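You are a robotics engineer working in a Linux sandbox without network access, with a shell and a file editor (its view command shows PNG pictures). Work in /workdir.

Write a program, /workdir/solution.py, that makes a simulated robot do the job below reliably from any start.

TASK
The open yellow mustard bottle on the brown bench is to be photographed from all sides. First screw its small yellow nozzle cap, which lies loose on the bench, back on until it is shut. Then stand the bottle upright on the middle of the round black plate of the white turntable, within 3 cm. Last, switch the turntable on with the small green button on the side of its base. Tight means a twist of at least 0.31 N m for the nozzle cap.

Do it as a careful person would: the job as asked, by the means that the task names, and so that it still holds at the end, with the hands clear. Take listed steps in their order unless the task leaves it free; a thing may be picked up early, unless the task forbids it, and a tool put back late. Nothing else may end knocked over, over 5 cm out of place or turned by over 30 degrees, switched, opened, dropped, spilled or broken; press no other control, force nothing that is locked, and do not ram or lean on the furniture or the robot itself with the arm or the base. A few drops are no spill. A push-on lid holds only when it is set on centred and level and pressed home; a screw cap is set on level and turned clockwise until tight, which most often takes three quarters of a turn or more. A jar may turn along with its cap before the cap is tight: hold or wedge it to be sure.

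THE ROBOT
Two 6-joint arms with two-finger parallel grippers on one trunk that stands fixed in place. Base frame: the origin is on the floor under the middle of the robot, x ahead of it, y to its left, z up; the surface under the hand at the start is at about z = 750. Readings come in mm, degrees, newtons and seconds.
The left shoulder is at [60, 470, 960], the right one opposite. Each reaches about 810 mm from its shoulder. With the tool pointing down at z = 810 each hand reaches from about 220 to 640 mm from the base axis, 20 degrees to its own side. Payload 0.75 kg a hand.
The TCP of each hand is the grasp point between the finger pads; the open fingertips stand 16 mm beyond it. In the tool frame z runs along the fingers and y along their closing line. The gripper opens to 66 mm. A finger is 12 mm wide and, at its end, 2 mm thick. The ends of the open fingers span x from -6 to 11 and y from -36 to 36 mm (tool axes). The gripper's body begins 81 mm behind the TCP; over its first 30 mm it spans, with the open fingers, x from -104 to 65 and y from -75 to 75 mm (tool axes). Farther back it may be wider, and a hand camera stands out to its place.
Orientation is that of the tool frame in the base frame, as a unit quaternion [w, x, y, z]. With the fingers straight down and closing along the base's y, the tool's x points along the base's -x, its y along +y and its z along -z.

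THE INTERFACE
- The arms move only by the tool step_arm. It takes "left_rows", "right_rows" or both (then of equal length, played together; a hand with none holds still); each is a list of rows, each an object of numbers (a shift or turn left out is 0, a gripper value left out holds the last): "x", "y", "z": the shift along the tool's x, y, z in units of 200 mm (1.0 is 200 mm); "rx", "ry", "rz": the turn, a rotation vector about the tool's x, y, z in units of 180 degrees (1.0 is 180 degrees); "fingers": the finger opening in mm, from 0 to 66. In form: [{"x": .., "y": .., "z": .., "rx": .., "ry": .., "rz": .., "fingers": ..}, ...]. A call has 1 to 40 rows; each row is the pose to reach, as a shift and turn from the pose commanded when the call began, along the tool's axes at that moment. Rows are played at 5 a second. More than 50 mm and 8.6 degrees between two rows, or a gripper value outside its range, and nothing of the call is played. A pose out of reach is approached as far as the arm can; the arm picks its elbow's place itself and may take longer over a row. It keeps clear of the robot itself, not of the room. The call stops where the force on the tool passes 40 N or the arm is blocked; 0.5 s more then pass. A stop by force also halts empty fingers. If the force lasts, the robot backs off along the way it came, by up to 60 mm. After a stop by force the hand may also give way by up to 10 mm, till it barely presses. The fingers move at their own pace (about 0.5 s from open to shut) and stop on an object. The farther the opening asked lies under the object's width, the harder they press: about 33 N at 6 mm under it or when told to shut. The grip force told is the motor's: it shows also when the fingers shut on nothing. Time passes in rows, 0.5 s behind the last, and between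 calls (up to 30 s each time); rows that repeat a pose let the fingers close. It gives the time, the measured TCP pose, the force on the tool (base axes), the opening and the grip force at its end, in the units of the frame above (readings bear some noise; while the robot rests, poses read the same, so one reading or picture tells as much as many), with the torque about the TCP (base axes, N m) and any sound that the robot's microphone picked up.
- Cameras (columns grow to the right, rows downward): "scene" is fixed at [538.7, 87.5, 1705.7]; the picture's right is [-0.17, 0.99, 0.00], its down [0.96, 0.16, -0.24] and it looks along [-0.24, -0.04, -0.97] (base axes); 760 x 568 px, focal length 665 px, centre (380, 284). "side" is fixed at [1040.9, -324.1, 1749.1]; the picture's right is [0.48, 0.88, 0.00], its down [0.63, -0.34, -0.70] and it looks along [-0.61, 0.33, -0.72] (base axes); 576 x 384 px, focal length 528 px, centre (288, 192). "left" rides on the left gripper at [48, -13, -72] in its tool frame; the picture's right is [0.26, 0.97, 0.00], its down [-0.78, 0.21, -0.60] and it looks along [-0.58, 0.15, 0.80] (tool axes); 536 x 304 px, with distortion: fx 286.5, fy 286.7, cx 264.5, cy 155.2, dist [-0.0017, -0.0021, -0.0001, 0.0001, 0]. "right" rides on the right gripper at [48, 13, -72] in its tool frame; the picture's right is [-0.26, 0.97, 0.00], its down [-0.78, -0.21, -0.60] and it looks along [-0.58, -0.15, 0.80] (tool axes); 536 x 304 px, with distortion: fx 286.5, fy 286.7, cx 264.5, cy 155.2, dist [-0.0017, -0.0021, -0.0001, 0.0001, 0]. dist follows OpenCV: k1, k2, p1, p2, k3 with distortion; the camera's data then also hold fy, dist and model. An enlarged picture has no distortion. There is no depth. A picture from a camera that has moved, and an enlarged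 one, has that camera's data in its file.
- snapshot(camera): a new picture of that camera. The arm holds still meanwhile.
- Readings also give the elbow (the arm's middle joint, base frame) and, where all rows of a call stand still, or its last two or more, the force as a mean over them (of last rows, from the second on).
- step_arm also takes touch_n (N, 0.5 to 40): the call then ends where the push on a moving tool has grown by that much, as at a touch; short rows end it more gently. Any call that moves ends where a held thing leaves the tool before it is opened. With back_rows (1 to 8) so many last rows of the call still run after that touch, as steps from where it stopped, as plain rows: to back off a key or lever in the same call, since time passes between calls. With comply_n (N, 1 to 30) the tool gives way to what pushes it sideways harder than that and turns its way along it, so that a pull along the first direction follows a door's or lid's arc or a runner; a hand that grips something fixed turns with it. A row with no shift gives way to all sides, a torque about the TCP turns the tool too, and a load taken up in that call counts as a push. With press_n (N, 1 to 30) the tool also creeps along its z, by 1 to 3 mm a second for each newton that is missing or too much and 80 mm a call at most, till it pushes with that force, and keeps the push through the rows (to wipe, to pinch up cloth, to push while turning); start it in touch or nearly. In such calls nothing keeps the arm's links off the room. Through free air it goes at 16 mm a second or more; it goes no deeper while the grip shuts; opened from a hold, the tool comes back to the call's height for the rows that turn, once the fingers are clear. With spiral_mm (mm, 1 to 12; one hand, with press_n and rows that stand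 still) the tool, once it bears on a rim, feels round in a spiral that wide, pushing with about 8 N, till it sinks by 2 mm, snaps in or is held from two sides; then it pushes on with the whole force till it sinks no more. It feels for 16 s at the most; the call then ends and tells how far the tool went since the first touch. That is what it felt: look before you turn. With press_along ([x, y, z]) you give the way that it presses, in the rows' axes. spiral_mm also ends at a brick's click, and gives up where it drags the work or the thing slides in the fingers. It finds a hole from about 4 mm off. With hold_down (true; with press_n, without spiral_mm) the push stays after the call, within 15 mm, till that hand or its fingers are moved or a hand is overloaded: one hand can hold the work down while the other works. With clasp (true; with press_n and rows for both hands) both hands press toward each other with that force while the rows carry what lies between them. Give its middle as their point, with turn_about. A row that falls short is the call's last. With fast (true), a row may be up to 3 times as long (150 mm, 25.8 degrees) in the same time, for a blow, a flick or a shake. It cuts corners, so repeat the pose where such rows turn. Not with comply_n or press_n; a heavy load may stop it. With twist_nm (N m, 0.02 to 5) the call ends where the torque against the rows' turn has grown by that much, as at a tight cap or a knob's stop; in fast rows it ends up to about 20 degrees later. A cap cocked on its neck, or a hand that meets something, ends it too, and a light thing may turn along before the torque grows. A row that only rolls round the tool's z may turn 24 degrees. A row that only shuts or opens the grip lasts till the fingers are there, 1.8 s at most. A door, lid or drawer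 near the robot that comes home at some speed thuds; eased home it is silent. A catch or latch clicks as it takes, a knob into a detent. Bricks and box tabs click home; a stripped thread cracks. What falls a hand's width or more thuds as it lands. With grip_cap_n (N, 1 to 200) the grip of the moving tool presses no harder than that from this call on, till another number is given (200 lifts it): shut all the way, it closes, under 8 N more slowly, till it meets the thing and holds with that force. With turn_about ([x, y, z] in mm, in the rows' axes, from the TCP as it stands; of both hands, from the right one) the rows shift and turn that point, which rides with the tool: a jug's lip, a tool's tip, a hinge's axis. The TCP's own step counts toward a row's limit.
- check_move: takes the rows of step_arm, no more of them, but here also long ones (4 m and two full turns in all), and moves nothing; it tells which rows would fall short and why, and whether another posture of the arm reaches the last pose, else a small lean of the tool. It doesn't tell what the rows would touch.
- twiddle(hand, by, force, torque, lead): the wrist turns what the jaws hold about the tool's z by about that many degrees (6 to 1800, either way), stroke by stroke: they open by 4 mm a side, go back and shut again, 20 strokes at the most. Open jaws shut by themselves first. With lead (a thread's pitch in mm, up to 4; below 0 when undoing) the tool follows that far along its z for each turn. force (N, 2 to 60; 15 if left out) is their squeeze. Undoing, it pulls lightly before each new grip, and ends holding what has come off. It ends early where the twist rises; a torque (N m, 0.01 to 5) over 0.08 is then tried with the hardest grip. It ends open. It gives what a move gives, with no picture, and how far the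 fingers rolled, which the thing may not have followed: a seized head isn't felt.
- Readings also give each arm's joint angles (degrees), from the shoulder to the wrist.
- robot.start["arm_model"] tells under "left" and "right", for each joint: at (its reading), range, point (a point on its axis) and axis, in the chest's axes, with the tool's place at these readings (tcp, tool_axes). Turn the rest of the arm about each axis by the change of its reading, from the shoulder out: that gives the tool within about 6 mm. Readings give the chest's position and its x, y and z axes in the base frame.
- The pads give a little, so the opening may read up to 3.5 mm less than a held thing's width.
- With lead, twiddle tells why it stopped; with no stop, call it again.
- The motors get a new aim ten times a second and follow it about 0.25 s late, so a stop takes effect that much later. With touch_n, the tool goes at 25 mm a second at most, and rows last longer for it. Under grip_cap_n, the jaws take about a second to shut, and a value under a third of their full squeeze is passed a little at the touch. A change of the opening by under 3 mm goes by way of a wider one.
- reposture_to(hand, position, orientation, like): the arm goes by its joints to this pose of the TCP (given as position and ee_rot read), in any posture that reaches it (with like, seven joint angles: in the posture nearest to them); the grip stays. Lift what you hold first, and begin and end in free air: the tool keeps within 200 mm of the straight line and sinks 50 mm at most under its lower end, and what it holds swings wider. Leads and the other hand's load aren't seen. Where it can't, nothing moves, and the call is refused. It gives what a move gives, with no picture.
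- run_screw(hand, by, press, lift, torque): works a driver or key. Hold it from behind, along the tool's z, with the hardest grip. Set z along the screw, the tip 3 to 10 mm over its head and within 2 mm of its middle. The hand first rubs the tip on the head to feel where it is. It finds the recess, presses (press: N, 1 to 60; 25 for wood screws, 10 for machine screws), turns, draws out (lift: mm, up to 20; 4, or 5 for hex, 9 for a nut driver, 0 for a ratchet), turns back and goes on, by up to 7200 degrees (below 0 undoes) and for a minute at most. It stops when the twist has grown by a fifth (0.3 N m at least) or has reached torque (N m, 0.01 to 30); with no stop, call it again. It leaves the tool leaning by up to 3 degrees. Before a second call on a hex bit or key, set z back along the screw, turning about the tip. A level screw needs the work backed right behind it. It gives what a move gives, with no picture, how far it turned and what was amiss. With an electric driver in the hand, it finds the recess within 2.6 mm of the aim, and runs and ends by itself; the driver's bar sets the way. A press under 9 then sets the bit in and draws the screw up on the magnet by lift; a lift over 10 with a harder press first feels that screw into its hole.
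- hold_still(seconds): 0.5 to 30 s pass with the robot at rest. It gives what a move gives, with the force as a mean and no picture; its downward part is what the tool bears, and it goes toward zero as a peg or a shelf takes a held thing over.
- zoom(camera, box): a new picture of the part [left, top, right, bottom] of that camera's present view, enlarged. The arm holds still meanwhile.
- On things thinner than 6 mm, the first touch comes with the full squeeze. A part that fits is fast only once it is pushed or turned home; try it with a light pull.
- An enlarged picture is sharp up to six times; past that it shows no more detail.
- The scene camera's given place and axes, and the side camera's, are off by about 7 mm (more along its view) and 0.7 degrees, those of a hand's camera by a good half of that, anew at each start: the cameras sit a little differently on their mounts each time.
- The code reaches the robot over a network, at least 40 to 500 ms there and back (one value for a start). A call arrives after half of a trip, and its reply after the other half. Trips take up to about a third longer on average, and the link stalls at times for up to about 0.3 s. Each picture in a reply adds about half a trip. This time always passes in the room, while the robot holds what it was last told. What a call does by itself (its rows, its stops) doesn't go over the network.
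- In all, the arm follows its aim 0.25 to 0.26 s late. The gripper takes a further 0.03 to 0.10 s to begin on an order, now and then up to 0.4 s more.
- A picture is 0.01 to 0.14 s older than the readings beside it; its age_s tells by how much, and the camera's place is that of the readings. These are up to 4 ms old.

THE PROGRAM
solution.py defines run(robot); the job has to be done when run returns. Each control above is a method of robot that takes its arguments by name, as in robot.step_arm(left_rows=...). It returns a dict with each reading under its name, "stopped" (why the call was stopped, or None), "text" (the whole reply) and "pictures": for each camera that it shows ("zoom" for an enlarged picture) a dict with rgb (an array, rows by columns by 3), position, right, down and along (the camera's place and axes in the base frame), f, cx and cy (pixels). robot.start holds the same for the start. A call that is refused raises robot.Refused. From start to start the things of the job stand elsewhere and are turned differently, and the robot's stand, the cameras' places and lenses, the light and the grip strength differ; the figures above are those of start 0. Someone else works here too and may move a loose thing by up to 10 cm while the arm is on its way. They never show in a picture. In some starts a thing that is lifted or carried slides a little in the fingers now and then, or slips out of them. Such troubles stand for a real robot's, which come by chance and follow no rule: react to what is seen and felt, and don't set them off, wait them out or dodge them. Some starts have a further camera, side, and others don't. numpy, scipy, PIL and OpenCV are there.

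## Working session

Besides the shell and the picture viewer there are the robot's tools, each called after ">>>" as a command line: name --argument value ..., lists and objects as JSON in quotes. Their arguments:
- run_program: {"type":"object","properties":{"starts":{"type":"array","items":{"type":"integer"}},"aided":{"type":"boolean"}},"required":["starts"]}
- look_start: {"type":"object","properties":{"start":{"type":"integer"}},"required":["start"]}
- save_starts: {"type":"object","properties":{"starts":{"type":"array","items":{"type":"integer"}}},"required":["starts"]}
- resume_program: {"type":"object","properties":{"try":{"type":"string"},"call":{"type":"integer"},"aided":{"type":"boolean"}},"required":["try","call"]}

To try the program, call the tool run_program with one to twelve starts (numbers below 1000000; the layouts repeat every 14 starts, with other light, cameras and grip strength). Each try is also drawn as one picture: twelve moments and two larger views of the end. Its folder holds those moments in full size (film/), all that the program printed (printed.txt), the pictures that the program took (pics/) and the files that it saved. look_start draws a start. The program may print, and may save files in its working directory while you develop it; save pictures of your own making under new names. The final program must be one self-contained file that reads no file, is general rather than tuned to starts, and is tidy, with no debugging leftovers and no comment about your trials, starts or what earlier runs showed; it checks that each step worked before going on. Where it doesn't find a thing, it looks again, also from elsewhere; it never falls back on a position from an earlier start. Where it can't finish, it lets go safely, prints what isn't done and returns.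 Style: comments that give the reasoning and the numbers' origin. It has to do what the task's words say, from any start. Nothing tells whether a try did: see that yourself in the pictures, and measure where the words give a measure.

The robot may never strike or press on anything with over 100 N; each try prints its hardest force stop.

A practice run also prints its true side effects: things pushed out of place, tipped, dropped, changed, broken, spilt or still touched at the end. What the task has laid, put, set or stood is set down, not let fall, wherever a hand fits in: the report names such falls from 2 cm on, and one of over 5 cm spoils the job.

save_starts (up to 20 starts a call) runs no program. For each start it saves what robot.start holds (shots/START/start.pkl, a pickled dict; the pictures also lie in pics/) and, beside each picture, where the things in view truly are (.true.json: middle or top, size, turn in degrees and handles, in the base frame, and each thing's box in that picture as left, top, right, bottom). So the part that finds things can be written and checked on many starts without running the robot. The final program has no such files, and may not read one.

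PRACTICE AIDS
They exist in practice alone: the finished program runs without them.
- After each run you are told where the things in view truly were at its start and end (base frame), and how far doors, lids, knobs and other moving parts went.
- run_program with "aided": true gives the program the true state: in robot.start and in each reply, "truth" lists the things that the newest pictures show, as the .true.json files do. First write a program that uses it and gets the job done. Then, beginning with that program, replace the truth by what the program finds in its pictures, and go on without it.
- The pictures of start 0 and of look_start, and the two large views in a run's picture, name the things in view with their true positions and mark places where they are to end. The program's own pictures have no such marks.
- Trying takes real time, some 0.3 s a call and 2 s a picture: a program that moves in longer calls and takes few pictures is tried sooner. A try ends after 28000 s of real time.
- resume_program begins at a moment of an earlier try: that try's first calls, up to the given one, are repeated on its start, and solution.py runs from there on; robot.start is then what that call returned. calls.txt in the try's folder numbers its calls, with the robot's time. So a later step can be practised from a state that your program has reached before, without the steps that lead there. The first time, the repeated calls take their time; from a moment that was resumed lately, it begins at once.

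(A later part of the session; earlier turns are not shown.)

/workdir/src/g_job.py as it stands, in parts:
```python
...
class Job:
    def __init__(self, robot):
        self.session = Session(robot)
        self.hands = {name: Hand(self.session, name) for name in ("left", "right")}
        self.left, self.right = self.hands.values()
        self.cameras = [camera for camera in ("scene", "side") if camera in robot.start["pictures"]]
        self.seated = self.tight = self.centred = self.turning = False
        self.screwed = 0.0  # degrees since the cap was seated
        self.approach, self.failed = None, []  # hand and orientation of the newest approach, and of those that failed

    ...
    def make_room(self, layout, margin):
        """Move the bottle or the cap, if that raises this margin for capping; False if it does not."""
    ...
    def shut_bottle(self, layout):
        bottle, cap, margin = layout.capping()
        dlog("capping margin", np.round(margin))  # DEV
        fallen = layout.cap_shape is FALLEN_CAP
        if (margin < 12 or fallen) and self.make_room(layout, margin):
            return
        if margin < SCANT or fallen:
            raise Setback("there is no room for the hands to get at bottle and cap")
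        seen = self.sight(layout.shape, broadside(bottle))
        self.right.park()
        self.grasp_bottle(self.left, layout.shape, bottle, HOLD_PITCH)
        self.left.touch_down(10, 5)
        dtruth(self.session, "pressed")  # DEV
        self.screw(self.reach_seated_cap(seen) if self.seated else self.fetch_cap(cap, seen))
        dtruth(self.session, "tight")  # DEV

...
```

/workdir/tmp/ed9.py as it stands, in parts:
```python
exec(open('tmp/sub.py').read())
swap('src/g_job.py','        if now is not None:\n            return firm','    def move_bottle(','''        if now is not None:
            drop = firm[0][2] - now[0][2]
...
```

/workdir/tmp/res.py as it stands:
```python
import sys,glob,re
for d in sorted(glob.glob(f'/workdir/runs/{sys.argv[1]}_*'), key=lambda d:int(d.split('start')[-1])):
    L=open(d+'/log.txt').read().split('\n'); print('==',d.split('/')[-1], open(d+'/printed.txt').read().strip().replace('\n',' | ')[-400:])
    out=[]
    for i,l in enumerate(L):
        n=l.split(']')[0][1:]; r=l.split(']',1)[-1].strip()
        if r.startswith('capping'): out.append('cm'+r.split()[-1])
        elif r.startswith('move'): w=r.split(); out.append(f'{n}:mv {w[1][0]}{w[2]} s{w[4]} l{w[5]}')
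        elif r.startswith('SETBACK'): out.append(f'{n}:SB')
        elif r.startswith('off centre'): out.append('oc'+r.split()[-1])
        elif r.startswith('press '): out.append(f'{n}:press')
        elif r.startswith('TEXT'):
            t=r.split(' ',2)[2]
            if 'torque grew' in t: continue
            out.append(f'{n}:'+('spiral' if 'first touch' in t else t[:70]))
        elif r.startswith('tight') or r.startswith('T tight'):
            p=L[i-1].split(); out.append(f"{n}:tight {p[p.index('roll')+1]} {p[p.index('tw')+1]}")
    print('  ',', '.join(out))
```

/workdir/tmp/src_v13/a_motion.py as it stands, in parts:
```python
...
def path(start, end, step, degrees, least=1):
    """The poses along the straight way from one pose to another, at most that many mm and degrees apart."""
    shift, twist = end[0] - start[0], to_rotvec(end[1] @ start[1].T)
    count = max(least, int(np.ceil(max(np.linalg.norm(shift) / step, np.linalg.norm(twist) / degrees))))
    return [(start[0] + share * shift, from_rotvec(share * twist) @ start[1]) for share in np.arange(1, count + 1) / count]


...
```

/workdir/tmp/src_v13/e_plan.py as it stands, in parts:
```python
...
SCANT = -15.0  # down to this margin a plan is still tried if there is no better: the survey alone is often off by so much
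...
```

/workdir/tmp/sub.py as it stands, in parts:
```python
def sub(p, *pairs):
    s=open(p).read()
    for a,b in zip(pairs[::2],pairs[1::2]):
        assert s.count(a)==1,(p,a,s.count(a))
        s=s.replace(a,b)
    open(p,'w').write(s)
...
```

>>> run_program --starts '[247,252,253,254,255,256,257,258,259,260,261,262]'

```text
start 247: the program ran to its end; ended at 384 s after 263 calls; force stops 0; side effects: none; picture: runs/064_start247/film.png
truly, at the start (base frame, mm): mustard bottle middle [327.0, -112.0, 830.0], turned 180.0 degrees; photo turntable top [470.0, 200.0, 797.0], turned 0.0 degrees; turntable button middle [373.0, 142.0, 769.0], slid to -0.0 (shut 0.0, open 2.0); turntable plate middle [470.0, 200.0, 793.0], turned to -0.0 degrees (shut 0.0, open 90.0); photo turntable middle [470.0, 200.0, 768.0], turned -90.0 degrees; nozzle cap middle [400.0, -235.0, 767.0], turned 180.0 degrees; battery pack middle [576.0, 200.0, 769.0], turned -90.0 degrees; soup can middle [620.0, -335.0, 801.0], turned 180.0 degrees
truly, at the end (base frame, mm): mustard bottle middle [476.0, 195.0, 877.0], turned -68.0 degrees; photo turntable top [470.0, 200.0, 797.0], turned -19.0 degrees; turntable button middle [373.0, 142.0, 769.0], slid to -0.0 (shut 0.0, open 2.0); nozzle cap middle [476.0, 195.0, 966.0], turned -163.0 degrees
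truly, parts that move: turntable button slides from 0 (shut) to 2 (open) mm: -0 at the start, -0 to 1.3 on the way, -0 at the end; turntable plate turns from 0 (shut) to 90 (open) degrees: -0 at the start, -0 to 178.8 on the way, 178.8 at the end

start 252: the program ran to its end; ended at 500 s after 323 calls; force stops 0; side effects: none; picture: runs/064_start252/film.png
truly, at the start (base frame, mm): mustard bottle middle [573.0, 27.0, 830.0], turned 180.0 degrees; photo turntable top [470.0, 200.0, 797.0], turned 0.0 degrees; turntable button middle [373.0, 142.0, 769.0], slid to -0.0 (shut 0.0, open 2.0); nozzle cap middle [400.0, -98.0, 767.0], turned -180.0 degrees; turntable plate middle [470.0, 200.0, 793.0], turned to -0.0 degrees (shut 0.0, open 90.0); photo turntable middle [470.0, 200.0, 768.0], turned -90.0 degrees; soup can middle [620.0, -198.0, 801.0], turned 180.0 degrees; battery pack middle [576.0, 200.0, 769.0], turned -90.0 degrees
truly, at the end (base frame, mm): mustard bottle middle [479.0, 196.0, 877.0], turned 118.0 degrees; photo turntable top [470.0, 200.0, 797.0], turned 1.0 degrees; turntable button middle [373.0, 142.0, 769.0], slid to -0.0 (shut 0.0, open 2.0); nozzle cap middle [479.0, 196.0, 966.0], turned 142.0 degrees
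truly, parts that move: turntable button slides from 0 (shut) to 2 (open) mm: -0 at the start, -0 to 0.9 on the way, -0 at the end; turntable plate turns from 0 (shut) to 90 (open) degrees: -0 at the start, -0.1 to 188 on the way, 188 at the end

start 253: the program ran to its end; ended at 409 s after 259 calls; force stops 0; side effects: none; picture: runs/064_start253/film.png
truly, at the start (base frame, mm): mustard bottle middle [444.0, -171.0, 830.0], turned 180.0 degrees; photo turntable top [470.0, 100.0, 797.0], turned 0.0 degrees; turntable button middle [373.0, 42.0, 769.0], slid to -0.0 (shut 0.0, open 2.0); soup can middle [519.0, -330.0, 801.0], turned 180.0 degrees; nozzle cap middle [299.0, -230.0, 767.0], turned 180.0 degrees; turntable plate middle [470.0, 100.0, 793.0], turned to -0.0 degrees (shut 0.0, open 90.0); photo turntable middle [470.0, 100.0, 768.0], turned -90.0 degrees; battery pack middle [576.0, 100.0, 769.0], turned -90.0 degrees
truly, at the end (base frame, mm): mustard bottle middle [478.0, 95.0, 877.0], turned -75.0 degrees; photo turntable top [470.0, 100.0, 797.0], turned 8.0 degrees; turntable button middle [373.0, 42.0, 769.0], slid to -0.0 (shut 0.0, open 2.0); soup can middle [519.0, -330.0, 801.0], turned 180.0 degrees
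truly, parts that move: turntable button slides from 0 (shut) to 2 (open) mm: -0 at the start, -0 to 1.2 on the way, -0 at the end; turntable plate turns from 0 (shut) to 90 (open) degrees: -0 at the start, -0 to 190.9 on the way, 190.9 at the end

start 254: the program ran to its end; ended at 414 s after 275 calls; force stops 0; side effects: none; picture: runs/064_start254/film.png
truly, at the start (base frame, mm): mustard bottle middle [510.0, -114.0, 830.0], turned 180.0 degrees; photo turntable top [470.0, 150.0, 797.0], turned 0.0 degrees; turntable button middle [373.0, 92.0, 769.0], slid to -0.0 (shut 0.0, open 2.0); nozzle cap middle [400.0, -100.0, 767.0], turned 180.0 degrees; turntable plate middle [470.0, 150.0, 793.0], turned to -0.0 degrees (shut 0.0, open 90.0); photo turntable middle [470.0, 150.0, 768.0], turned -90.0 degrees; soup can middle [620.0, -200.0, 801.0], turned 180.0 degrees; battery pack middle [576.0, 150.0, 769.0], turned -90.0 degrees
truly, at the end (base frame, mm): mustard bottle middle [481.0, 144.0, 877.0], turned -75.0 degrees; photo turntable top [470.0, 150.0, 797.0], turned -2.0 degrees; turntable button middle [373.0, 92.0, 769.0], slid to -0.0 (shut 0.0, open 2.0); nozzle cap middle [481.0, 144.0, 966.0], turned 126.0 degrees
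truly, parts that move: turntable button slides from 0 (shut) to 2 (open) mm: -0 at the start, -0 to 1.4 on the way, -0 at the end; turntable plate turns from 0 (shut) to 90 (open) degrees: -0 at the start, -0 to 185.5 on the way, 185.5 at the end

start 255: the program ran to its end; ended at 378 s after 249 calls; force stops 0; side effects: none; picture: runs/064_start255/film.png
truly, at the start (base frame, mm): mustard bottle middle [420.0, 56.0, 830.0], turned 180.0 degrees; photo turntable top [420.0, 200.0, 797.0], turned 0.0 degrees; turntable button middle [323.0, 142.0, 769.0], slid to -0.0 (shut 0.0, open 2.0); nozzle cap middle [350.0, -188.0, 767.0], turned -180.0 degrees; turntable plate middle [420.0, 200.0, 793.0], turned to -0.0 degrees (shut 0.0, open 90.0); soup can middle [570.0, -288.0, 801.0], turned 180.0 degrees; photo turntable middle [420.0, 200.0, 768.0], turned -90.0 degrees; battery pack middle [526.0, 200.0, 769.0], turned -90.0 degrees
truly, at the end (base frame, mm): mustard bottle middle [432.0, 196.0, 877.0], turned 98.0 degrees; photo turntable top [420.0, 200.0, 797.0], turned -15.0 degrees; turntable button middle [323.0, 142.0, 769.0], slid to -0.0 (shut 0.0, open 2.0); nozzle cap middle [432.0, 196.0, 966.0], turned 131.0 degrees
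truly, parts that move: turntable button slides from 0 (shut) to 2 (open) mm: -0 at the start, -0 to 1.9 on the way, -0 at the end; turntable plate turns from 0 (shut) to 90 (open) degrees: -0 at the start, -2.3 to 179.6 on the way, 179.6 at the end

start 256: the program ran to its end; ended at 605 s after 394 calls; force stops 0; side effects: none; picture: runs/064_start256/film.png
truly, at the start (base frame, mm): mustard bottle middle [563.0, -51.0, 830.0], turned 180.0 degrees; photo turntable top [470.0, 200.0, 797.0], turned 0.0 degrees; turntable button middle [373.0, 142.0, 769.0], slid to -0.0 (shut 0.0, open 2.0); turntable plate middle [470.0, 200.0, 793.0], turned to -0.0 degrees (shut 0.0, open 90.0); photo turntable middle [470.0, 200.0, 768.0], turned -90.0 degrees; nozzle cap middle [400.0, -99.0, 767.0], turned -180.0 degrees; battery pack middle [576.0, 200.0, 769.0], turned -90.0 degrees; soup can middle [620.0, -199.0, 801.0], turned 180.0 degrees
truly, at the end (base frame, mm): mustard bottle middle [480.0, 199.0, 877.0], turned -46.0 degrees; photo turntable top [470.0, 200.0, 797.0], turned 27.0 degrees; turntable button middle [373.0, 142.0, 769.0], slid to -0.0 (shut 0.0, open 2.0); nozzle cap middle [480.0, 199.0, 966.0], turned 113.0 degrees
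truly, parts that move: turntable button slides from 0 (shut) to 2 (open) mm: -0 at the start, -0 to 1 on the way, -0 at the end; turntable plate turns from 0 (shut) to 90 (open) degrees: -0 at the start, -0 to 197.5 on the way, 197.5 at the end
Setback: the bottle slides in the fingers.
Setback: the bottle slides in the fingers.

start 257: the program ran to its end; ended at 446 s after 270 calls; force stops 0; side effects: none; picture: runs/064_start257/film.png
truly, at the start (base frame, mm): mustard bottle middle [370.0, 26.0, 830.0], turned 180.0 degrees; photo turntable top [520.0, 200.0, 797.0], turned 0.0 degrees; turntable button middle [423.0, 142.0, 769.0], slid to -0.0 (shut 0.0, open 2.0); nozzle cap middle [308.0, -130.0, 767.0], turned -180.0 degrees; turntable plate middle [520.0, 200.0, 793.0], turned to -0.0 degrees (shut 0.0, open 90.0); soup can middle [528.0, -230.0, 801.0], turned 180.0 degrees; photo turntable middle [520.0, 200.0, 768.0], turned -90.0 degrees; battery pack middle [626.0, 200.0, 769.0], turned -90.0 degrees
truly, at the end (base frame, mm): mustard bottle middle [526.0, 200.0, 877.0], turned 145.0 degrees; photo turntable top [520.0, 200.0, 797.0], turned 25.0 degrees; turntable button middle [423.0, 142.0, 769.0], slid to -0.0 (shut 0.0, open 2.0); nozzle cap middle [526.0, 200.0, 966.0], turned 112.0 degrees
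truly, parts that move: turntable button slides from 0 (shut) to 2 (open) mm: -0 at the start, -0 to 2 on the way, -0 at the end; turntable plate turns from 0 (shut) to 90 (open) degrees: -0 at the start, -0 to 197.2 on the way, 197.2 at the end

start 258: the program ran to its end; ended at 445 s after 246 calls; force stops 0; side effects: none; picture: runs/064_start258/film.png
truly, at the start (base frame, mm): mustard bottle middle [389.0, -147.0, 830.0], turned 180.0 degrees; photo turntable top [470.0, 150.0, 797.0], turned 0.0 degrees; turntable button middle [373.0, 92.0, 769.0], slid to -0.0 (shut 0.0, open 2.0); nozzle cap middle [400.0, -245.0, 767.0], turned 180.0 degrees; soup can middle [620.0, -345.0, 801.0], turned 180.0 degrees; turntable plate middle [470.0, 150.0, 793.0], turned to -0.0 degrees (shut 0.0, open 90.0); photo turntable middle [470.0, 150.0, 768.0], turned -90.0 degrees; battery pack middle [576.0, 150.0, 769.0], turned -90.0 degrees
truly, at the end (base frame, mm): mustard bottle middle [489.0, 153.0, 877.0], turned -9.0 degrees; photo turntable top [470.0, 150.0, 797.0], turned 46.0 degrees; turntable button middle [373.0, 92.0, 769.0], slid to -0.0 (shut 0.0, open 2.0); nozzle cap middle [489.0, 153.0, 966.0], turned -108.0 degrees
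truly, parts that move: turntable button slides from 0 (shut) to 2 (open) mm: -0 at the start, -0 to 1.2 on the way, -0 at the end; turntable plate turns from 0 (shut) to 90 (open) degrees: -0 at the start, -0 to 195.3 on the way, 195.3 at the end

start 259: the program ran to its end; ended at 479 s after 300 calls; force stops 0; side effects: none; picture: runs/064_start259/film.png
truly, at the start (base frame, mm): mustard bottle middle [391.0, -55.0, 830.0], turned 180.0 degrees; photo turntable top [470.0, 150.0, 797.0], turned 0.0 degrees; turntable button middle [373.0, 92.0, 769.0], slid to -0.0 (shut 0.0, open 2.0); nozzle cap middle [287.0, -180.0, 767.0], turned 180.0 degrees; turntable plate middle [470.0, 150.0, 793.0], turned to -0.0 degrees (shut 0.0, open 90.0); photo turntable middle [470.0, 150.0, 768.0], turned -90.0 degrees; soup can middle [507.0, -280.0, 801.0], turned 180.0 degrees; battery pack middle [576.0, 150.0, 769.0], turned -90.0 degrees
truly, at the end (base frame, mm): mustard bottle middle [477.0, 153.0, 877.0], turned -63.0 degrees; photo turntable top [470.0, 150.0, 797.0], turned 9.0 degrees; turntable button middle [373.0, 92.0, 769.0], slid to -0.0 (shut 0.0, open 2.0); soup can middle [507.0, -280.0, 801.0], turned 180.0 degrees; nozzle cap middle [477.0, 153.0, 966.0], turned -155.0 degrees
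truly, parts that move: turntable button slides from 0 (shut) to 2 (open) mm: -0 at the start, -0 to 1.7 on the way, -0 at the end; turntable plate turns from 0 (shut) to 90 (open) degrees: -0 at the start, -0.1 to 189.2 on the way, 189.2 at the end
Setback: the bottle slides in the fingers.

start 260: the program ran to its end; ended at 496 s after 286 calls; force stops 0; side effects: none; picture: runs/064_start260/film.png
truly, at the start (base frame, mm): mustard bottle middle [453.0, -168.0, 830.0], turned 180.0 degrees; photo turntable top [470.0, 100.0, 797.0], turned 0.0 degrees; turntable button middle [373.0, 42.0, 769.0], slid to -0.0 (shut 0.0, open 2.0); nozzle cap middle [353.0, -230.0, 767.0], turned 180.0 degrees; turntable plate middle [470.0, 100.0, 793.0], turned to -0.0 degrees (shut 0.0, open 90.0); photo turntable middle [470.0, 100.0, 768.0], turned -90.0 degrees; soup can middle [573.0, -330.0, 801.0], turned 180.0 degrees; battery pack middle [576.0, 100.0, 769.0], turned -90.0 degrees
truly, at the end (base frame, mm): mustard bottle middle [474.0, 100.0, 877.0], turned -35.0 degrees; photo turntable top [470.0, 100.0, 797.0], turned 42.0 degrees; turntable button middle [373.0, 42.0, 769.0], slid to -0.0 (shut 0.0, open 2.0)
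truly, parts that move: turntable button slides from 0 (shut) to 2 (open) mm: -0 at the start, -0 to 1.5 on the way, -0 at the end; turntable plate turns from 0 (shut) to 90 (open) degrees: -0 at the start, -0.4 to 204.3 on the way, 204.3 at the end

start 261: the program ran to its end; ended at 380 s after 249 calls; force stops 0; side effects: none; picture: runs/064_start261/film.png
truly, at the start (base frame, mm): mustard bottle middle [327.0, -112.0, 830.0], turned 180.0 degrees; photo turntable top [470.0, 200.0, 797.0], turned 0.0 degrees; turntable button middle [373.0, 142.0, 769.0], slid to -0.0 (shut 0.0, open 2.0); nozzle cap middle [400.0, -235.0, 767.0], turned 180.0 degrees; turntable plate middle [470.0, 200.0, 793.0], turned to -0.0 degrees (shut 0.0, open 90.0); photo turntable middle [470.0, 200.0, 768.0], turned -90.0 degrees; soup can middle [620.0, -335.0, 801.0], turned 180.0 degrees; battery pack middle [576.0, 200.0, 769.0], turned -90.0 degrees
truly, at the end (base frame, mm): mustard bottle middle [473.0, 189.0, 877.0], turned -63.0 degrees; photo turntable top [470.0, 200.0, 797.0], turned -18.0 degrees; turntable button middle [373.0, 142.0, 769.0], slid to -0.0 (shut 0.0, open 2.0); nozzle cap middle [473.0, 189.0, 966.0], turned -169.0 degrees
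truly, parts that move: turntable button slides from 0 (shut) to 2 (open) mm: -0 at the start, -0 to 1.4 on the way, -0 at the end; turntable plate turns from 0 (shut) to 90 (open) degrees: -0 at the start, -5.2 to 178.5 on the way, 178.5 at the end

start 262: the program ran to its end; ended at 386 s after 263 calls; force stops 0; side effects: none; picture: runs/064_start262/film.png
truly, at the start (base frame, mm): mustard bottle middle [316.0, -46.0, 830.0], turned 180.0 degrees; photo turntable top [520.0, 200.0, 797.0], turned 0.0 degrees; turntable button middle [423.0, 142.0, 769.0], slid to -0.0 (shut 0.0, open 2.0); turntable plate middle [520.0, 200.0, 793.0], turned to -0.0 degrees (shut 0.0, open 90.0); nozzle cap middle [319.0, -130.0, 767.0], turned 180.0 degrees; photo turntable middle [520.0, 200.0, 768.0], turned -90.0 degrees; battery pack middle [626.0, 200.0, 769.0], turned -90.0 degrees; soup can middle [539.0, -230.0, 801.0], turned 180.0 degrees
truly, at the end (base frame, mm): mustard bottle middle [526.0, 192.0, 877.0], turned -87.0 degrees; photo turntable top [520.0, 200.0, 797.0], turned -20.0 degrees; turntable button middle [423.0, 142.0, 769.0], slid to -0.0 (shut 0.0, open 2.0); nozzle cap middle [526.0, 192.0, 966.0], turned 139.0 degrees
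truly, parts that move: turntable button slides from 0 (shut) to 2 (open) mm: -0 at the start, -0 to 1 on the way, -0 at the end; turntable plate turns from 0 (shut) to 90 (open) degrees: -0 at the start, -0 to 186.1 on the way, 186.1 at the end
```

```bash
cd /workdir; python3 tmp/res.py 064 | grep -v '^==' | cut -c1-220; grep -h "turned by" runs/064_*/log.txt | awk '{printf "%s ", $4}'
```

```text
0 0 0 0 55 -80 0 0 0 0 59 -71 0 0 0 0 61 -71 0 0 0 0 60 -73 0 0 0 0 56 -79 0 0 0 0 0 0 0 0 64 -61 0 0 0 0 65 -62 0 0 0 0 71 -50 0 0 0 0 59 -73 0 -1 0 0 65 -62 0 0 0 0 52 -81 1 0 1 1 54 -84 Traceback (most recent call last):
  File "/workdir/tmp/res.py", line 17, in <module>
    p=L[i-1].split(); out.append(f"{n}:tight {p[p.index('roll')+1]} {p[p.index('tw')+1]}")
                                                ~~~~~~~^^^^^^^^
ValueError: 'roll' is not in list
```

>>> run_program --starts '[263,264,265,266,267,268,269,270,271,272,273,274]'

```text
start 263: the program ran to its end; ended at 377 s after 247 calls; force stops 0; side effects: none; picture: runs/065_start263/film.png
truly, at the start (base frame, mm): mustard bottle middle [484.0, -122.0, 830.0], turned 180.0 degrees; photo turntable top [470.0, 100.0, 797.0], turned 0.0 degrees; turntable button middle [373.0, 42.0, 769.0], slid to -0.0 (shut 0.0, open 2.0); turntable plate middle [470.0, 100.0, 793.0], turned to -0.0 degrees (shut 0.0, open 90.0); nozzle cap middle [341.0, -230.0, 767.0], turned 180.0 degrees; photo turntable middle [470.0, 100.0, 768.0], turned -90.0 degrees; soup can middle [561.0, -330.0, 801.0], turned 180.0 degrees; battery pack middle [576.0, 100.0, 769.0], turned -90.0 degrees
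truly, at the end (base frame, mm): mustard bottle middle [473.0, 93.0, 877.0], turned -98.0 degrees; photo turntable top [470.0, 100.0, 797.0], turned -21.0 degrees; turntable button middle [373.0, 42.0, 769.0], slid to -0.0 (shut 0.0, open 2.0)
truly, parts that move: turntable button slides from 0 (shut) to 2 (open) mm: -0 at the start, -0 to 1 on the way, -0 at the end; turntable plate turns from 0 (shut) to 90 (open) degrees: -0 at the start, -0 to 175.4 on the way, 175.4 at the end

start 264: the program ran to its end; ended at 687 s after 447 calls; force stops 0; side effects: none; picture: runs/065_start264/film.png
truly, at the start (base frame, mm): mustard bottle middle [378.0, -150.0, 830.0], turned 180.0 degrees; photo turntable top [420.0, 100.0, 797.0], turned 0.0 degrees; turntable button middle [323.0, 42.0, 769.0], slid to -0.0 (shut 0.0, open 2.0); turntable plate middle [420.0, 100.0, 793.0], turned to -0.0 degrees (shut 0.0, open 90.0); nozzle cap middle [417.0, -230.0, 767.0], turned 180.0 degrees; photo turntable middle [420.0, 100.0, 768.0], turned -90.0 degrees; battery pack middle [526.0, 100.0, 769.0], turned -90.0 degrees; soup can middle [637.0, -330.0, 801.0], turned 180.0 degrees
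truly, at the end (base frame, mm): mustard bottle middle [425.0, 108.0, 877.0], turned -55.0 degrees; photo turntable top [420.0, 100.0, 797.0], turned 10.0 degrees; turntable button middle [323.0, 42.0, 769.0], slid to -0.0 (shut 0.0, open 2.0)
truly, parts that move: turntable button slides from 0 (shut) to 2 (open) mm: -0 at the start, -0 to 1 on the way, -0 at the end; turntable plate turns from 0 (shut) to 90 (open) degrees: -0 at the start, -0.3 to 183.9 on the way, 183.9 at the end

start 265: the program ran to its end; ended at 452 s after 260 calls; force stops 0; side effects: none; picture: runs/065_start265/film.png
truly, at the start (base frame, mm): mustard bottle middle [377.0, 12.0, 830.0], turned 180.0 degrees; photo turntable top [570.0, 150.0, 797.0], turned 0.0 degrees; turntable button middle [473.0, 92.0, 769.0], slid to -0.0 (shut 0.0, open 2.0); nozzle cap middle [351.0, -180.0, 767.0], turned -180.0 degrees; turntable plate middle [570.0, 150.0, 793.0], turned to -0.0 degrees (shut 0.0, open 90.0); photo turntable middle [570.0, 150.0, 768.0], turned -90.0 degrees; soup can middle [571.0, -280.0, 801.0], turned 180.0 degrees
truly, at the end (base frame, mm): mustard bottle middle [575.0, 146.0, 877.0], turned -4.0 degrees; photo turntable top [570.0, 150.0, 797.0], turned 56.0 degrees; turntable button middle [473.0, 92.0, 769.0], slid to -0.0 (shut 0.0, open 2.0)
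truly, parts that move: turntable button slides from 0 (shut) to 2 (open) mm: -0 at the start, -0 to 1.6 on the way, -0 at the end; turntable plate turns from 0 (shut) to 90 (open) degrees: -0 at the start, -0.6 to 212.2 on the way, 212.2 at the end

start 266: the program ran to its end; ended at 443 s after 279 calls; force stops 0; side effects: none; picture: runs/065_start266/film.png
truly, at the start (base frame, mm): mustard bottle middle [573.0, 27.0, 830.0], turned 180.0 degrees; photo turntable top [470.0, 200.0, 797.0], turned 0.0 degrees; turntable button middle [373.0, 142.0, 769.0], slid to -0.0 (shut 0.0, open 2.0); nozzle cap middle [400.0, -98.0, 767.0], turned 180.0 degrees; soup can middle [620.0, -198.0, 801.0], turned 180.0 degrees; turntable plate middle [470.0, 200.0, 793.0], turned to -0.0 degrees (shut 0.0, open 90.0); photo turntable middle [470.0, 200.0, 768.0], turned -90.0 degrees; battery pack middle [576.0, 200.0, 769.0], turned -90.0 degrees
truly, at the end (base frame, mm): mustard bottle middle [484.0, 194.0, 877.0], turned 103.0 degrees; photo turntable top [470.0, 200.0, 797.0], turned -10.0 degrees; turntable button middle [373.0, 142.0, 769.0], slid to -0.0 (shut 0.0, open 2.0); nozzle cap middle [484.0, 194.0, 966.0], turned 127.0 degrees
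truly, parts that move: turntable button slides from 0 (shut) to 2 (open) mm: -0 at the start, -0 to 0.8 on the way, -0 at the end; turntable plate turns from 0 (shut) to 90 (open) degrees: -0 at the start, -0 to 175.4 on the way, 175.4 at the end

start 267: the program ran to its end; ended at 376 s after 246 calls; force stops 0; side effects: none; picture: runs/065_start267/film.png
truly, at the start (base frame, mm): mustard bottle middle [444.0, -171.0, 830.0], turned 180.0 degrees; photo turntable top [470.0, 100.0, 797.0], turned 0.0 degrees; turntable button middle [373.0, 42.0, 769.0], slid to -0.0 (shut 0.0, open 2.0); turntable plate middle [470.0, 100.0, 793.0], turned to -0.0 degrees (shut 0.0, open 90.0); photo turntable middle [470.0, 100.0, 768.0], turned -90.0 degrees; nozzle cap middle [299.0, -230.0, 767.0], turned 180.0 degrees; battery pack middle [576.0, 100.0, 769.0], turned -90.0 degrees; soup can middle [519.0, -330.0, 801.0], turned 180.0 degrees
truly, at the end (base frame, mm): mustard bottle middle [473.0, 95.0, 877.0], turned -75.0 degrees; photo turntable top [470.0, 100.0, 797.0], turned -17.0 degrees; turntable button middle [373.0, 42.0, 769.0], slid to -0.0 (shut 0.0, open 2.0); soup can middle [519.0, -330.0, 801.0], turned 180.0 degrees
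truly, parts that move: turntable button slides from 0 (shut) to 2 (open) mm: -0 at the start, -0 to 1.5 on the way, -0 at the end; turntable plate turns from 0 (shut) to 90 (open) degrees: -0 at the start, -0 to 175.8 on the way, 175.8 at the end

start 268: the program ran to its end; ended at 468 s after 302 calls; force stops 0; side effects: none; picture: runs/065_start268/film.png
truly, at the start (base frame, mm): mustard bottle middle [510.0, -114.0, 830.0], turned 180.0 degrees; photo turntable top [470.0, 150.0, 797.0], turned 0.0 degrees; turntable button middle [373.0, 92.0, 769.0], slid to -0.0 (shut 0.0, open 2.0); turntable plate middle [470.0, 150.0, 793.0], turned to -0.0 degrees (shut 0.0, open 90.0); photo turntable middle [470.0, 150.0, 768.0], turned -90.0 degrees; battery pack middle [576.0, 150.0, 769.0], turned -90.0 degrees; nozzle cap middle [400.0, -100.0, 767.0], turned -180.0 degrees
truly, at the end (base frame, mm): mustard bottle middle [483.0, 147.0, 877.0], turned -58.0 degrees; photo turntable top [470.0, 150.0, 797.0], turned 11.0 degrees; turntable button middle [373.0, 92.0, 769.0], slid to -0.0 (shut 0.0, open 2.0); nozzle cap middle [483.0, 147.0, 966.0], turned 141.0 degrees
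truly, parts that move: turntable button slides from 0 (shut) to 2 (open) mm: -0 at the start, -0 to 1.6 on the way, -0 at the end; turntable plate turns from 0 (shut) to 90 (open) degrees: -0 at the start, -0 to 195.4 on the way, 195.4 at the end

start 269: the program ran to its end; ended at 416 s after 275 calls; force stops 0; side effects: none; picture: runs/065_start269/film.png
truly, at the start (base frame, mm): mustard bottle middle [420.0, 56.0, 830.0], turned 180.0 degrees; photo turntable top [420.0, 200.0, 797.0], turned 0.0 degrees; turntable button middle [323.0, 142.0, 769.0], slid to -0.0 (shut 0.0, open 2.0); nozzle cap middle [350.0, -188.0, 767.0], turned 180.0 degrees; turntable plate middle [420.0, 200.0, 793.0], turned to -0.0 degrees (shut 0.0, open 90.0); photo turntable middle [420.0, 200.0, 768.0], turned -90.0 degrees; soup can middle [570.0, -288.0, 801.0], turned 180.0 degrees; battery pack middle [526.0, 200.0, 769.0], turned -90.0 degrees
truly, at the end (base frame, mm): mustard bottle middle [431.0, 196.0, 877.0], turned 109.0 degrees; photo turntable top [420.0, 200.0, 797.0], turned -8.0 degrees; turntable button middle [323.0, 142.0, 769.0], slid to -0.0 (shut 0.0, open 2.0); nozzle cap middle [431.0, 196.0, 966.0], turned 141.0 degrees
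truly, parts that move: turntable button slides from 0 (shut) to 2 (open) mm: -0 at the start, -0 to 1.3 on the way, -0 at the end; turntable plate turns from 0 (shut) to 90 (open) degrees: -0 at the start, -4.1 to 175.3 on the way, 175.3 at the end

start 270: the program ran to its end; ended at 454 s after 311 calls; force stops 0; side effects: none; picture: runs/065_start270/film.png
truly, at the start (base frame, mm): mustard bottle middle [563.0, -51.0, 830.0], turned 180.0 degrees; photo turntable top [470.0, 200.0, 797.0], turned 0.0 degrees; turntable button middle [373.0, 142.0, 769.0], slid to -0.0 (shut 0.0, open 2.0); nozzle cap middle [400.0, -99.0, 767.0], turned -180.0 degrees; turntable plate middle [470.0, 200.0, 793.0], turned to -0.0 degrees (shut 0.0, open 90.0); photo turntable middle [470.0, 200.0, 768.0], turned -90.0 degrees; soup can middle [620.0, -199.0, 801.0], turned 180.0 degrees; battery pack middle [576.0, 200.0, 769.0], turned -90.0 degrees
truly, at the end (base frame, mm): mustard bottle middle [479.0, 195.0, 877.0], turned -67.0 degrees; photo turntable top [470.0, 200.0, 797.0], turned 2.0 degrees; turntable button middle [373.0, 142.0, 769.0], slid to -0.0 (shut 0.0, open 2.0); nozzle cap middle [479.0, 195.0, 966.0], turned 137.0 degrees
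truly, parts that move: turntable button slides from 0 (shut) to 2 (open) mm: -0 at the start, -0 to 2 on the way, -0 at the end; turntable plate turns from 0 (shut) to 90 (open) degrees: -0 at the start, -0.7 to 195.1 on the way, 195.1 at the end

start 271: the program ran to its end; ended at 452 s after 257 calls; force stops 0; side effects: none; picture: runs/065_start271/film.png
truly, at the start (base frame, mm): mustard bottle middle [370.0, 26.0, 830.0], turned 180.0 degrees; photo turntable top [520.0, 200.0, 797.0], turned 0.0 degrees; turntable button middle [423.0, 142.0, 769.0], slid to -0.0 (shut 0.0, open 2.0); nozzle cap middle [308.0, -130.0, 767.0], turned 180.0 degrees; turntable plate middle [520.0, 200.0, 793.0], turned to -0.0 degrees (shut 0.0, open 90.0); photo turntable middle [520.0, 200.0, 768.0], turned -90.0 degrees; soup can middle [528.0, -230.0, 801.0], turned 180.0 degrees; battery pack middle [626.0, 200.0, 769.0], turned -90.0 degrees
truly, at the end (base frame, mm): mustard bottle middle [524.0, 205.0, 877.0], turned 143.0 degrees; photo turntable top [520.0, 200.0, 797.0], turned 23.0 degrees; turntable button middle [423.0, 142.0, 769.0], slid to -0.0 (shut 0.0, open 2.0); nozzle cap middle [524.0, 205.0, 966.0], turned 94.0 degrees
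truly, parts that move: turntable button slides from 0 (shut) to 2 (open) mm: -0 at the start, -0 to 1 on the way, -0 at the end; turntable plate turns from 0 (shut) to 90 (open) degrees: -0 at the start, -0.4 to 190.7 on the way, 190.7 at the end

start 272: the program ran to its end; ended at 426 s after 261 calls; force stops 0; side effects: none; picture: runs/065_start272/film.png
truly, at the start (base frame, mm): mustard bottle middle [389.0, -147.0, 830.0], turned 180.0 degrees; photo turntable top [470.0, 150.0, 797.0], turned 0.0 degrees; turntable button middle [373.0, 92.0, 769.0], slid to -0.0 (shut 0.0, open 2.0); turntable plate middle [470.0, 150.0, 793.0], turned to -0.0 degrees (shut 0.0, open 90.0); nozzle cap middle [400.0, -245.0, 767.0], turned 180.0 degrees; photo turntable middle [470.0, 150.0, 768.0], turned -90.0 degrees; battery pack middle [576.0, 150.0, 769.0], turned -90.0 degrees; soup can middle [620.0, -345.0, 801.0], turned 180.0 degrees
truly, at the end (base frame, mm): mustard bottle middle [471.0, 151.0, 877.0], turned -34.0 degrees; photo turntable top [470.0, 150.0, 797.0], turned 21.0 degrees; turntable button middle [373.0, 92.0, 769.0], slid to -0.0 (shut 0.0, open 2.0); nozzle cap middle [471.0, 151.0, 966.0], turned -160.0 degrees
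truly, parts that move: turntable button slides from 0 (shut) to 2 (open) mm: -0 at the start, -0 to 1.4 on the way, -0 at the end; turntable plate turns from 0 (shut) to 90 (open) degrees: -0 at the start, -1.6 to 193.2 on the way, 193.2 at the end

start 273: the program ran to its end; ended at 525 s after 283 calls; force stops 0; side effects: none; picture: runs/065_start273/film.png
truly, at the start (base frame, mm): mustard bottle middle [391.0, -55.0, 830.0], turned 180.0 degrees; photo turntable top [470.0, 150.0, 797.0], turned 0.0 degrees; turntable button middle [373.0, 92.0, 769.0], slid to -0.0 (shut 0.0, open 2.0); nozzle cap middle [287.0, -180.0, 767.0], turned 180.0 degrees; turntable plate middle [470.0, 150.0, 793.0], turned to -0.0 degrees (shut 0.0, open 90.0); photo turntable middle [470.0, 150.0, 768.0], turned -90.0 degrees; soup can middle [507.0, -280.0, 801.0], turned 180.0 degrees; battery pack middle [576.0, 150.0, 769.0], turned -90.0 degrees
truly, at the end (base frame, mm): mustard bottle middle [471.0, 157.0, 877.0], turned 6.0 degrees; photo turntable top [470.0, 150.0, 797.0], turned 72.0 degrees; turntable button middle [373.0, 92.0, 769.0], slid to -0.0 (shut 0.0, open 2.0); nozzle cap middle [471.0, 157.0, 966.0], turned 9.0 degrees; soup can middle [507.0, -280.0, 801.0], turned 180.0 degrees
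truly, parts that move: turntable button slides from 0 (shut) to 2 (open) mm: -0 at the start, -0 to 1.3 on the way, -0 at the end; turntable plate turns from 0 (shut) to 90 (open) degrees: -0 at the start, -1.5 to 210.6 on the way, 210.6 at the end

start 274: the program ran to its end; ended at 408 s after 250 calls; force stops 0; side effects: none; picture: runs/065_start274/film.png
truly, at the start (base frame, mm): mustard bottle middle [453.0, -168.0, 830.0], turned 180.0 degrees; photo turntable top [470.0, 100.0, 797.0], turned 0.0 degrees; turntable button middle [373.0, 42.0, 769.0], slid to -0.0 (shut 0.0, open 2.0); turntable plate middle [470.0, 100.0, 793.0], turned to -0.0 degrees (shut 0.0, open 90.0); photo turntable middle [470.0, 100.0, 768.0], turned -90.0 degrees; nozzle cap middle [353.0, -230.0, 767.0], turned 180.0 degrees; battery pack middle [576.0, 100.0, 769.0], turned -90.0 degrees; soup can middle [573.0, -330.0, 801.0], turned 180.0 degrees
truly, at the end (base frame, mm): mustard bottle middle [475.0, 101.0, 877.0], turned -61.0 degrees; photo turntable top [470.0, 100.0, 797.0], turned -4.0 degrees; turntable button middle [373.0, 42.0, 769.0], slid to -0.0 (shut 0.0, open 2.0)
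truly, parts that move: turntable button slides from 0 (shut) to 2 (open) mm: -0 at the start, -0 to 0.9 on the way, -0 at the end; turntable plate turns from 0 (shut) to 90 (open) degrees: -0 at the start, -1.3 to 173.5 on the way, 173.5 at the end
```

```bash
cd /workdir; sed -i "s/p=L\[i-1\].split();/p=next(x for x in L[i::-1] if ' roll ' in x).split();/" tmp/res.py; python3 tmp/res.py 064 | grep -v '^==' | cut -c1-220;  python3 tmp/res.py 065 | grep -v '^==' | cut -c1-320
```

```text
   cm-22.0, 6:mv r70 s0 l30, cm44.0, 163:tight 350.2 0.64, oc281, 172:mv l25 s0 l90, oc6, 236:press, 253:heard: click, oc8
   cm-149.0, 6:mv l55 s80 l30, cm4.0, 51:mv l55 s0 l30, cm9.0, 84:mv l55 s0 l30, cm13.0, 232:tight 357.5 0.65, oc273, 241:mv l40 s0 l90, oc9, 301:press, 313:heard: click, oc10
   cm-89.0, 5:mv r70 s0 l30, cm30.0, 171:tight 366.4 0.72, oc207, 180:mv l40 s0 l90, oc9, 235:press, 249:heard: click, oc9
   cm-78.0, 7:mv r55 s0 l90, cm27.0, 179:tight 355.0 0.63, oc256, 188:mv l40 s0 l90, oc12, 247:press, 265:heard: click, oc13
   cm-85.0, 6:mv l55 s0 l30, cm25.0, 154:tight 361.5 0.65, oc280, 163:mv l40 s0 l90, oc13, 225:press, 239:heard: click, oc15
   cm-96.0, 6:mv r55 s80 l30, cm-19.0, 51:mv l55 s0 l30, 74:SB, cm15.0, 218:tight 372.2 0.66, oc250, 227:mv l40 s0 l90, 259:SB, oc253, 263:mv l40 s0 l90, oc20, 325:mv l40 s0 l30, oc10, 367:press, 384:heard: click, oc11
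   cm-27.0, 6:mv l70 s0 l30, cm11.0, 177:tight 355.7 0.66, oc292, 186:mv l40 s0 l90, oc7, 245:press, 260:heard: click, oc5
   cm-52.0, 5:mv r70 s0 l30, cm43.0, 93:spiral, 150:tight 353.7 0.62, oc270, 159:mv l25 s0 l90, oc19, 220:press, 235:heard: click, oc20
   cm-9.0, 7:mv r55 s0 l30, cm-1.0, 49:mv l55 s0 l30, 72:SB, cm28.0, 208:tight 361.5 0.64, oc228, 217:mv l40 s0 l90, oc7, 273:press, 290:heard: click, oc8
   cm-89.0, 5:mv r70 s0 l30, cm35.0, 98:spiral, 197:tight 469.3 0.66, oc211, 206:mv l40 s0 l90, oc2, 261:press, 276:heard: click, oc4
   cm-35.0, 6:mv r70 s0 l30, cm45.0, 156:tight 354.0 0.69, oc275, 165:mv l25 s0 l90, oc9, 225:press, 239:heard: click, oc12
   cm-22.0, 6:mv r70 s0 l30, cm21.0, 169:tight 357.7 0.66, oc284, 178:mv l40 s0 l90, oc10, 237:press, 253:heard: click, oc10
   cm-73.0, 5:mv r25 s0 l30, cm31.0, 158:tight 353.6 0.66, oc221, 167:mv l40 s0 l90, oc7, 222:press, 237:heard: click, oc8
   cm-45.0, 5:mv r70 s0 l30, cm-4.0, 47:mv r55 s0 l30, cm8.0, 83:mv r55 s0 l30, cm8.0, 115:mv r55 s0 l30, cm8.0, 150:mv r55 s0 l30, cm6.0, 183:mv r55 s0 l30, cm8.0, 215:mv r55 s0 l30, cm12.0, 354:tight 348.6 0.6, oc260, 363:mv l40 s40 l90, oc8, 421:press, 437:heard: click, oc10
   cm-21.0, 5:mv r55 s0 l30, cm23.0, 163:tight 359.7 0.71, oc271, 172:mv l40 s0 l90, oc7, 233:press, 250:heard: click, oc6
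   cm-162.0, 6:mv l10 s80 l30, cm35.0, 104:spiral, 186:tight 357.7 0.67, oc298, 195:mv l40 s0 l90, oc14, 255:press, 269:heard: click, oc17
   cm-83.0, 6:mv r70 s0 l30, cm38.0, 150:tight 350.7 0.66, oc223, 159:mv l25 s0 l90, oc6, 218:press, 236:heard: click, oc8
   cm-69.0, 6:mv r55 s0 l90, cm10.0, 63:mv l55 s0 l30, cm15.0, 212:tight 357.5 0.67, oc229, 221:mv l40 s0 l90, oc14, 278:press, 292:heard: click, oc14
   cm-82.0, 6:mv l55 s0 l30, cm29.0, 178:tight 359.9 0.63, oc274, 187:mv l40 s0 l90, oc11, 247:press, 265:heard: click, oc12
   cm-89.0, 5:mv r55 s80 l90, cm-5.0, 65:mv l55 s0 l30, cm22.0, 213:tight 355.4 0.65, oc275, 222:mv l40 s0 l90, oc9, 283:press, 301:heard: click, oc10
   cm-28.0, 5:mv l70 s0 l30, cm18.0, 164:tight 371.8 0.68, oc283, 173:mv l40 s0 l90, oc6, 231:press, 247:heard: click, oc7
   cm-51.0, 5:mv r70 s0 l30, cm41.0, 166:tight 367.8 0.71, oc267, 175:mv l40 s0 l90, oc2, 235:press, 251:heard: click, oc2
   cm-8.0, 5:mv r55 s0 l30, cm24.0, 196:tight 339.4 0.61, oc232, 205:mv l40 s0 l90, oc7, 259:press, 273:heard: click, oc7
   cm-81.0, 6:mv r70 s0 l30, cm35.0, 159:tight 358.7 0.6, oc230, 168:mv l25 s0 l90, oc5, 227:press, 240:heard: click, oc6
```

```bash
cd /workdir && grep -n "survey\|capping\|better\|\] move" runs/065_start264/log.txt | cut -d: -f2- | sed 's/array//g' | cut -c1-150 | head -32; for r in 049 050 051 052 053 054 055 063 064 065; do python3 tmp/res.py $r | grep -v '^==' | sed 's/tight.*//' | grep -o 'cm[-0-9.]*' | tr '\n' ' ' >/dev/null; python3 tmp/res.py $r | grep -v '^==' | sed 's/tight.*//' | while read l; do echo "$l" | grep -o 'cm[-0-9]*' | tr -d 'cm' | tr '\n' ' '; echo; done; done | awk 'NF>3' 
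```

```text
[5] survey (([ 364., -146.,  750.]), 0) (([ 403., -225.,  750.]), 0) (([406., 104., 797.]), 0)  0
[5] capping margin -45.0
[5] better 20.0
[5] move right 70 0 0 30 [ 290. -140.  750.] -264
[47] survey (([ 310., -133.,  750.]), -267) (([ 403., -225.,  750.]), 0) (([406., 104., 797.]), 0)  0
[47] capping margin -4.0
[47] better 20.0
[47] move right 55 -267 0 30 [ 290. -140.  750.] -264
[83] survey (([ 297., -132.,  750.]), -265) (([ 403., -225.,  750.]), 0) (([406., 104., 797.]), 0)  0
[83] capping margin 8.0
[83] better 20.0
[83] move right 55 -265 0 30 [ 290. -140.  750.] -264
[115] survey (([ 299., -133.,  750.]), -265) (([ 403., -225.,  750.]), 0) (([406., 104., 797.]), 0)  0
[115] capping margin 8.0
[115] better 20.0
[115] move right 55 -265 0 30 [ 290. -140.  750.] -264
[150] survey (([ 300., -134.,  750.]), -265) (([ 403., -225.,  750.]), 0) (([406., 104., 797.]), 0)  0
[150] capping margin 8.0
[150] better 20.0
[150] move right 55 -265 0 30 [ 290. -140.  750.] -264
[183] survey (([ 300., -131.,  750.]), -265) (([ 403., -225.,  750.]), 0) (([406., 104., 797.]), 0)  0
[183] capping margin 6.0
[183] better 20.0
[183] move right 55 -265 0 30 [ 290. -140.  750.] -264
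[215] survey (([ 298., -134.,  750.]), -265) (([ 403., -225.,  750.]), 0) (([406., 104., 797.]), 0)  0
[215] capping margin 8.0
[215] better 20.0
[215] move right 55 -265 0 30 [ 290. -140.  750.] -264
[247] survey (([ 296., -134.,  750.]), -264) (([ 403., -225.,  750.]), 0) (([406., 104., 797.]), 0)  0
[247] capping margin 12.0
[247] better 20.0
[363] survey (([ 302., -134.,  750.]), -267) None (([406., 104., 797.]), 0)  0
-58 -10 4 7 
-33 5 17 17 1 9 
-22 20 18 8 19 18 15 16 9 24 24 16 16 1 20 17 9 13 11 1 
-82 32 31 1 35 
-70 -8 8 10 
-22 -22 22 18 8 
-52 9 10 25 
-89 -1 17 12 
-51 -4 8 13 
-150 -150 -150 -150 -151 -150 -151 -150 -150 -150 -150 -150 -151 -151 -150 -151 -150 -150 -150 -150 
-94 -46 10 -13 32 
-32 -9 9 38 
-69 -1 10 12 
-149 4 9 13 
-45 -4 8 8 8 6 8 12 
```

```bash
cd /workdir && python3 - <<'E'
import sys; sys.path.insert(0,'tmp')
from sub import *
sub('src/g_job.py','''        if (margin < 12 or fallen) and self.make_room(layout, margin):
            return
''','''        # The bottle lands some 10 mm off its aim, so the margin asked for falls with each move, or they might never end.
        if (margin < np.clip(16 - 4 * self.moves, SCANT, 12) or fallen) and self.make_room(layout, margin):
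            self.moves += 1
            return
''','''        self.screwed = 0.0  # degrees since the cap was seated
''','''        self.moves = 0  # of bottle or cap, to make room for capping
        self.screwed = 0.0  # degrees since the cap was seated
''')
E
cp -r src tmp/src_v14
grep " roll \|fit2\|squared" runs/064_start260/log.txt | sed -n '7,200p' | awk '/fit2/{ if (match($0,/cap-neck \[[^]]*\]/)) print $1,"fit2",substr($0,RSTART,RLENGTH); next} {print}' | cut -c1-90 | awk 'NR%2==1 || /fit2/' | head -50
```

```text
[99] fit2 cap-neck [ 0.4  1.6 -3.4]
[101]    roll 40.0 [292.9 -16.3 917.5] tw 0.02 lag -0.03 36.4 
[103]    roll 79.8 [291.2 -16.8 916.4] tw -0.01 lag 0.37 35.6 
[108] fit2 cap-neck [ 0.2  0.  -5.1]
[110] fit2 cap-neck [ 0.3 -0.  -5.4]
[112] fit2 cap-neck [ 0.4 -0.2 -5.4]
[114] fit2 cap-neck [ 0.5 -0.3 -5.5]
[116]    squared 35.5
[118]    roll 139.6 [290.9 -16.8 918.8] tw 0.05 lag 0.38 35.5 
[120]    roll 179.6 [289.2 -17.6 917.8] tw 0.07 lag 0.47 35.5 
[125] fit2 cap-neck [ 0.2 -0.3 -6.5]
[127] fit2 cap-neck [ 0.2 -0.3 -6.5]
[129] fit2 cap-neck [ 0.3 -0.4 -6.5]
[133]    roll 219.3 [292.1 -15.1 917.9] tw 0.1 lag 0.44 35.4 
[135]    roll 259.3 [291.1 -16.3 917.3] tw 0.1 lag 0.59 35.4 
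[137]    roll 299.5 [289.1 -16.1 916.6] tw 0.06 lag 0.5 35.4 
[141] fit2 cap-neck [-0.4 -0.1 -6.9]
[143] fit2 cap-neck [-0.  -0.3 -7.3]
[147]    roll 319.2 [292.7 -15.1 919.4] tw 0.04 lag 0.51 35.7 
[149]    roll 359.7 [291.3 -16.1 918.9] tw 0.14 lag 0.03 35.7 
[151]    roll 399.7 [289.8 -16.7 918.5] tw 0.05 lag 0.26 35.7 
[155] fit2 cap-neck [-0.4 -0.2 -8. ]
[157] fit2 cap-neck [ 0.  -0.3 -8.4]
[161]    roll 419.2 [292.5 -15.1 918.6] tw 0.1 lag 0.23 36.2 
[163]    roll 439.0 [292.1 -15.4 918.1] tw 0.31 lag 1.4 36.2 
[165]    roll 441.2 [292.  -15.4 918.1] tw 0.34 lag 1.28 36.2 
[167]    roll 443.2 [291.9 -15.4 918.1] tw 0.41 lag 1.27 36.2 
[169]    roll 444.9 [291.9 -15.4 918.1] tw 0.41 lag 1.53 36.1 
[171]    roll 446.8 [291.8 -15.4 918.1] tw 0.46 lag 1.63 36.1 
[173]    roll 448.7 [291.7 -15.3 918. ] tw 0.44 lag 1.82 36.1 
[175]    roll 450.3 [291.7 -15.3 918. ] tw 0.54 lag 2.16 36.1 
[177]    roll 452.5 [291.5 -15.4 917.9] tw 0.54 lag 1.94 36.1 
[179]    roll 454.5 [291.3 -15.3 917.8] tw 0.56 lag 1.96 36.1 
[181]    roll 456.1 [291.1 -15.3 917.8] tw 0.64 lag 2.35 36.1 
[183]    roll 458.2 [291.  -15.3 917.7] tw 0.65 lag 2.34 36.3 
[185]    roll 460.4 [290.7 -15.2 917.4] tw 0.61 lag 2.13 36.3 
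[187]    roll 462.6 [290.6 -15.3 917.3] tw 0.53 lag 1.91 36.2 
[189]    roll 464.9 [290.6 -15.2 917.1] tw 0.55 lag 1.59 36.2 
[191]    roll 466.4 [290.5 -15.1 917. ] tw 0.59 lag 2.18 36.0 
[193]    roll 468.1 [290.3 -15.  916.8] tw 0.66 lag 2.42 35.7 
```

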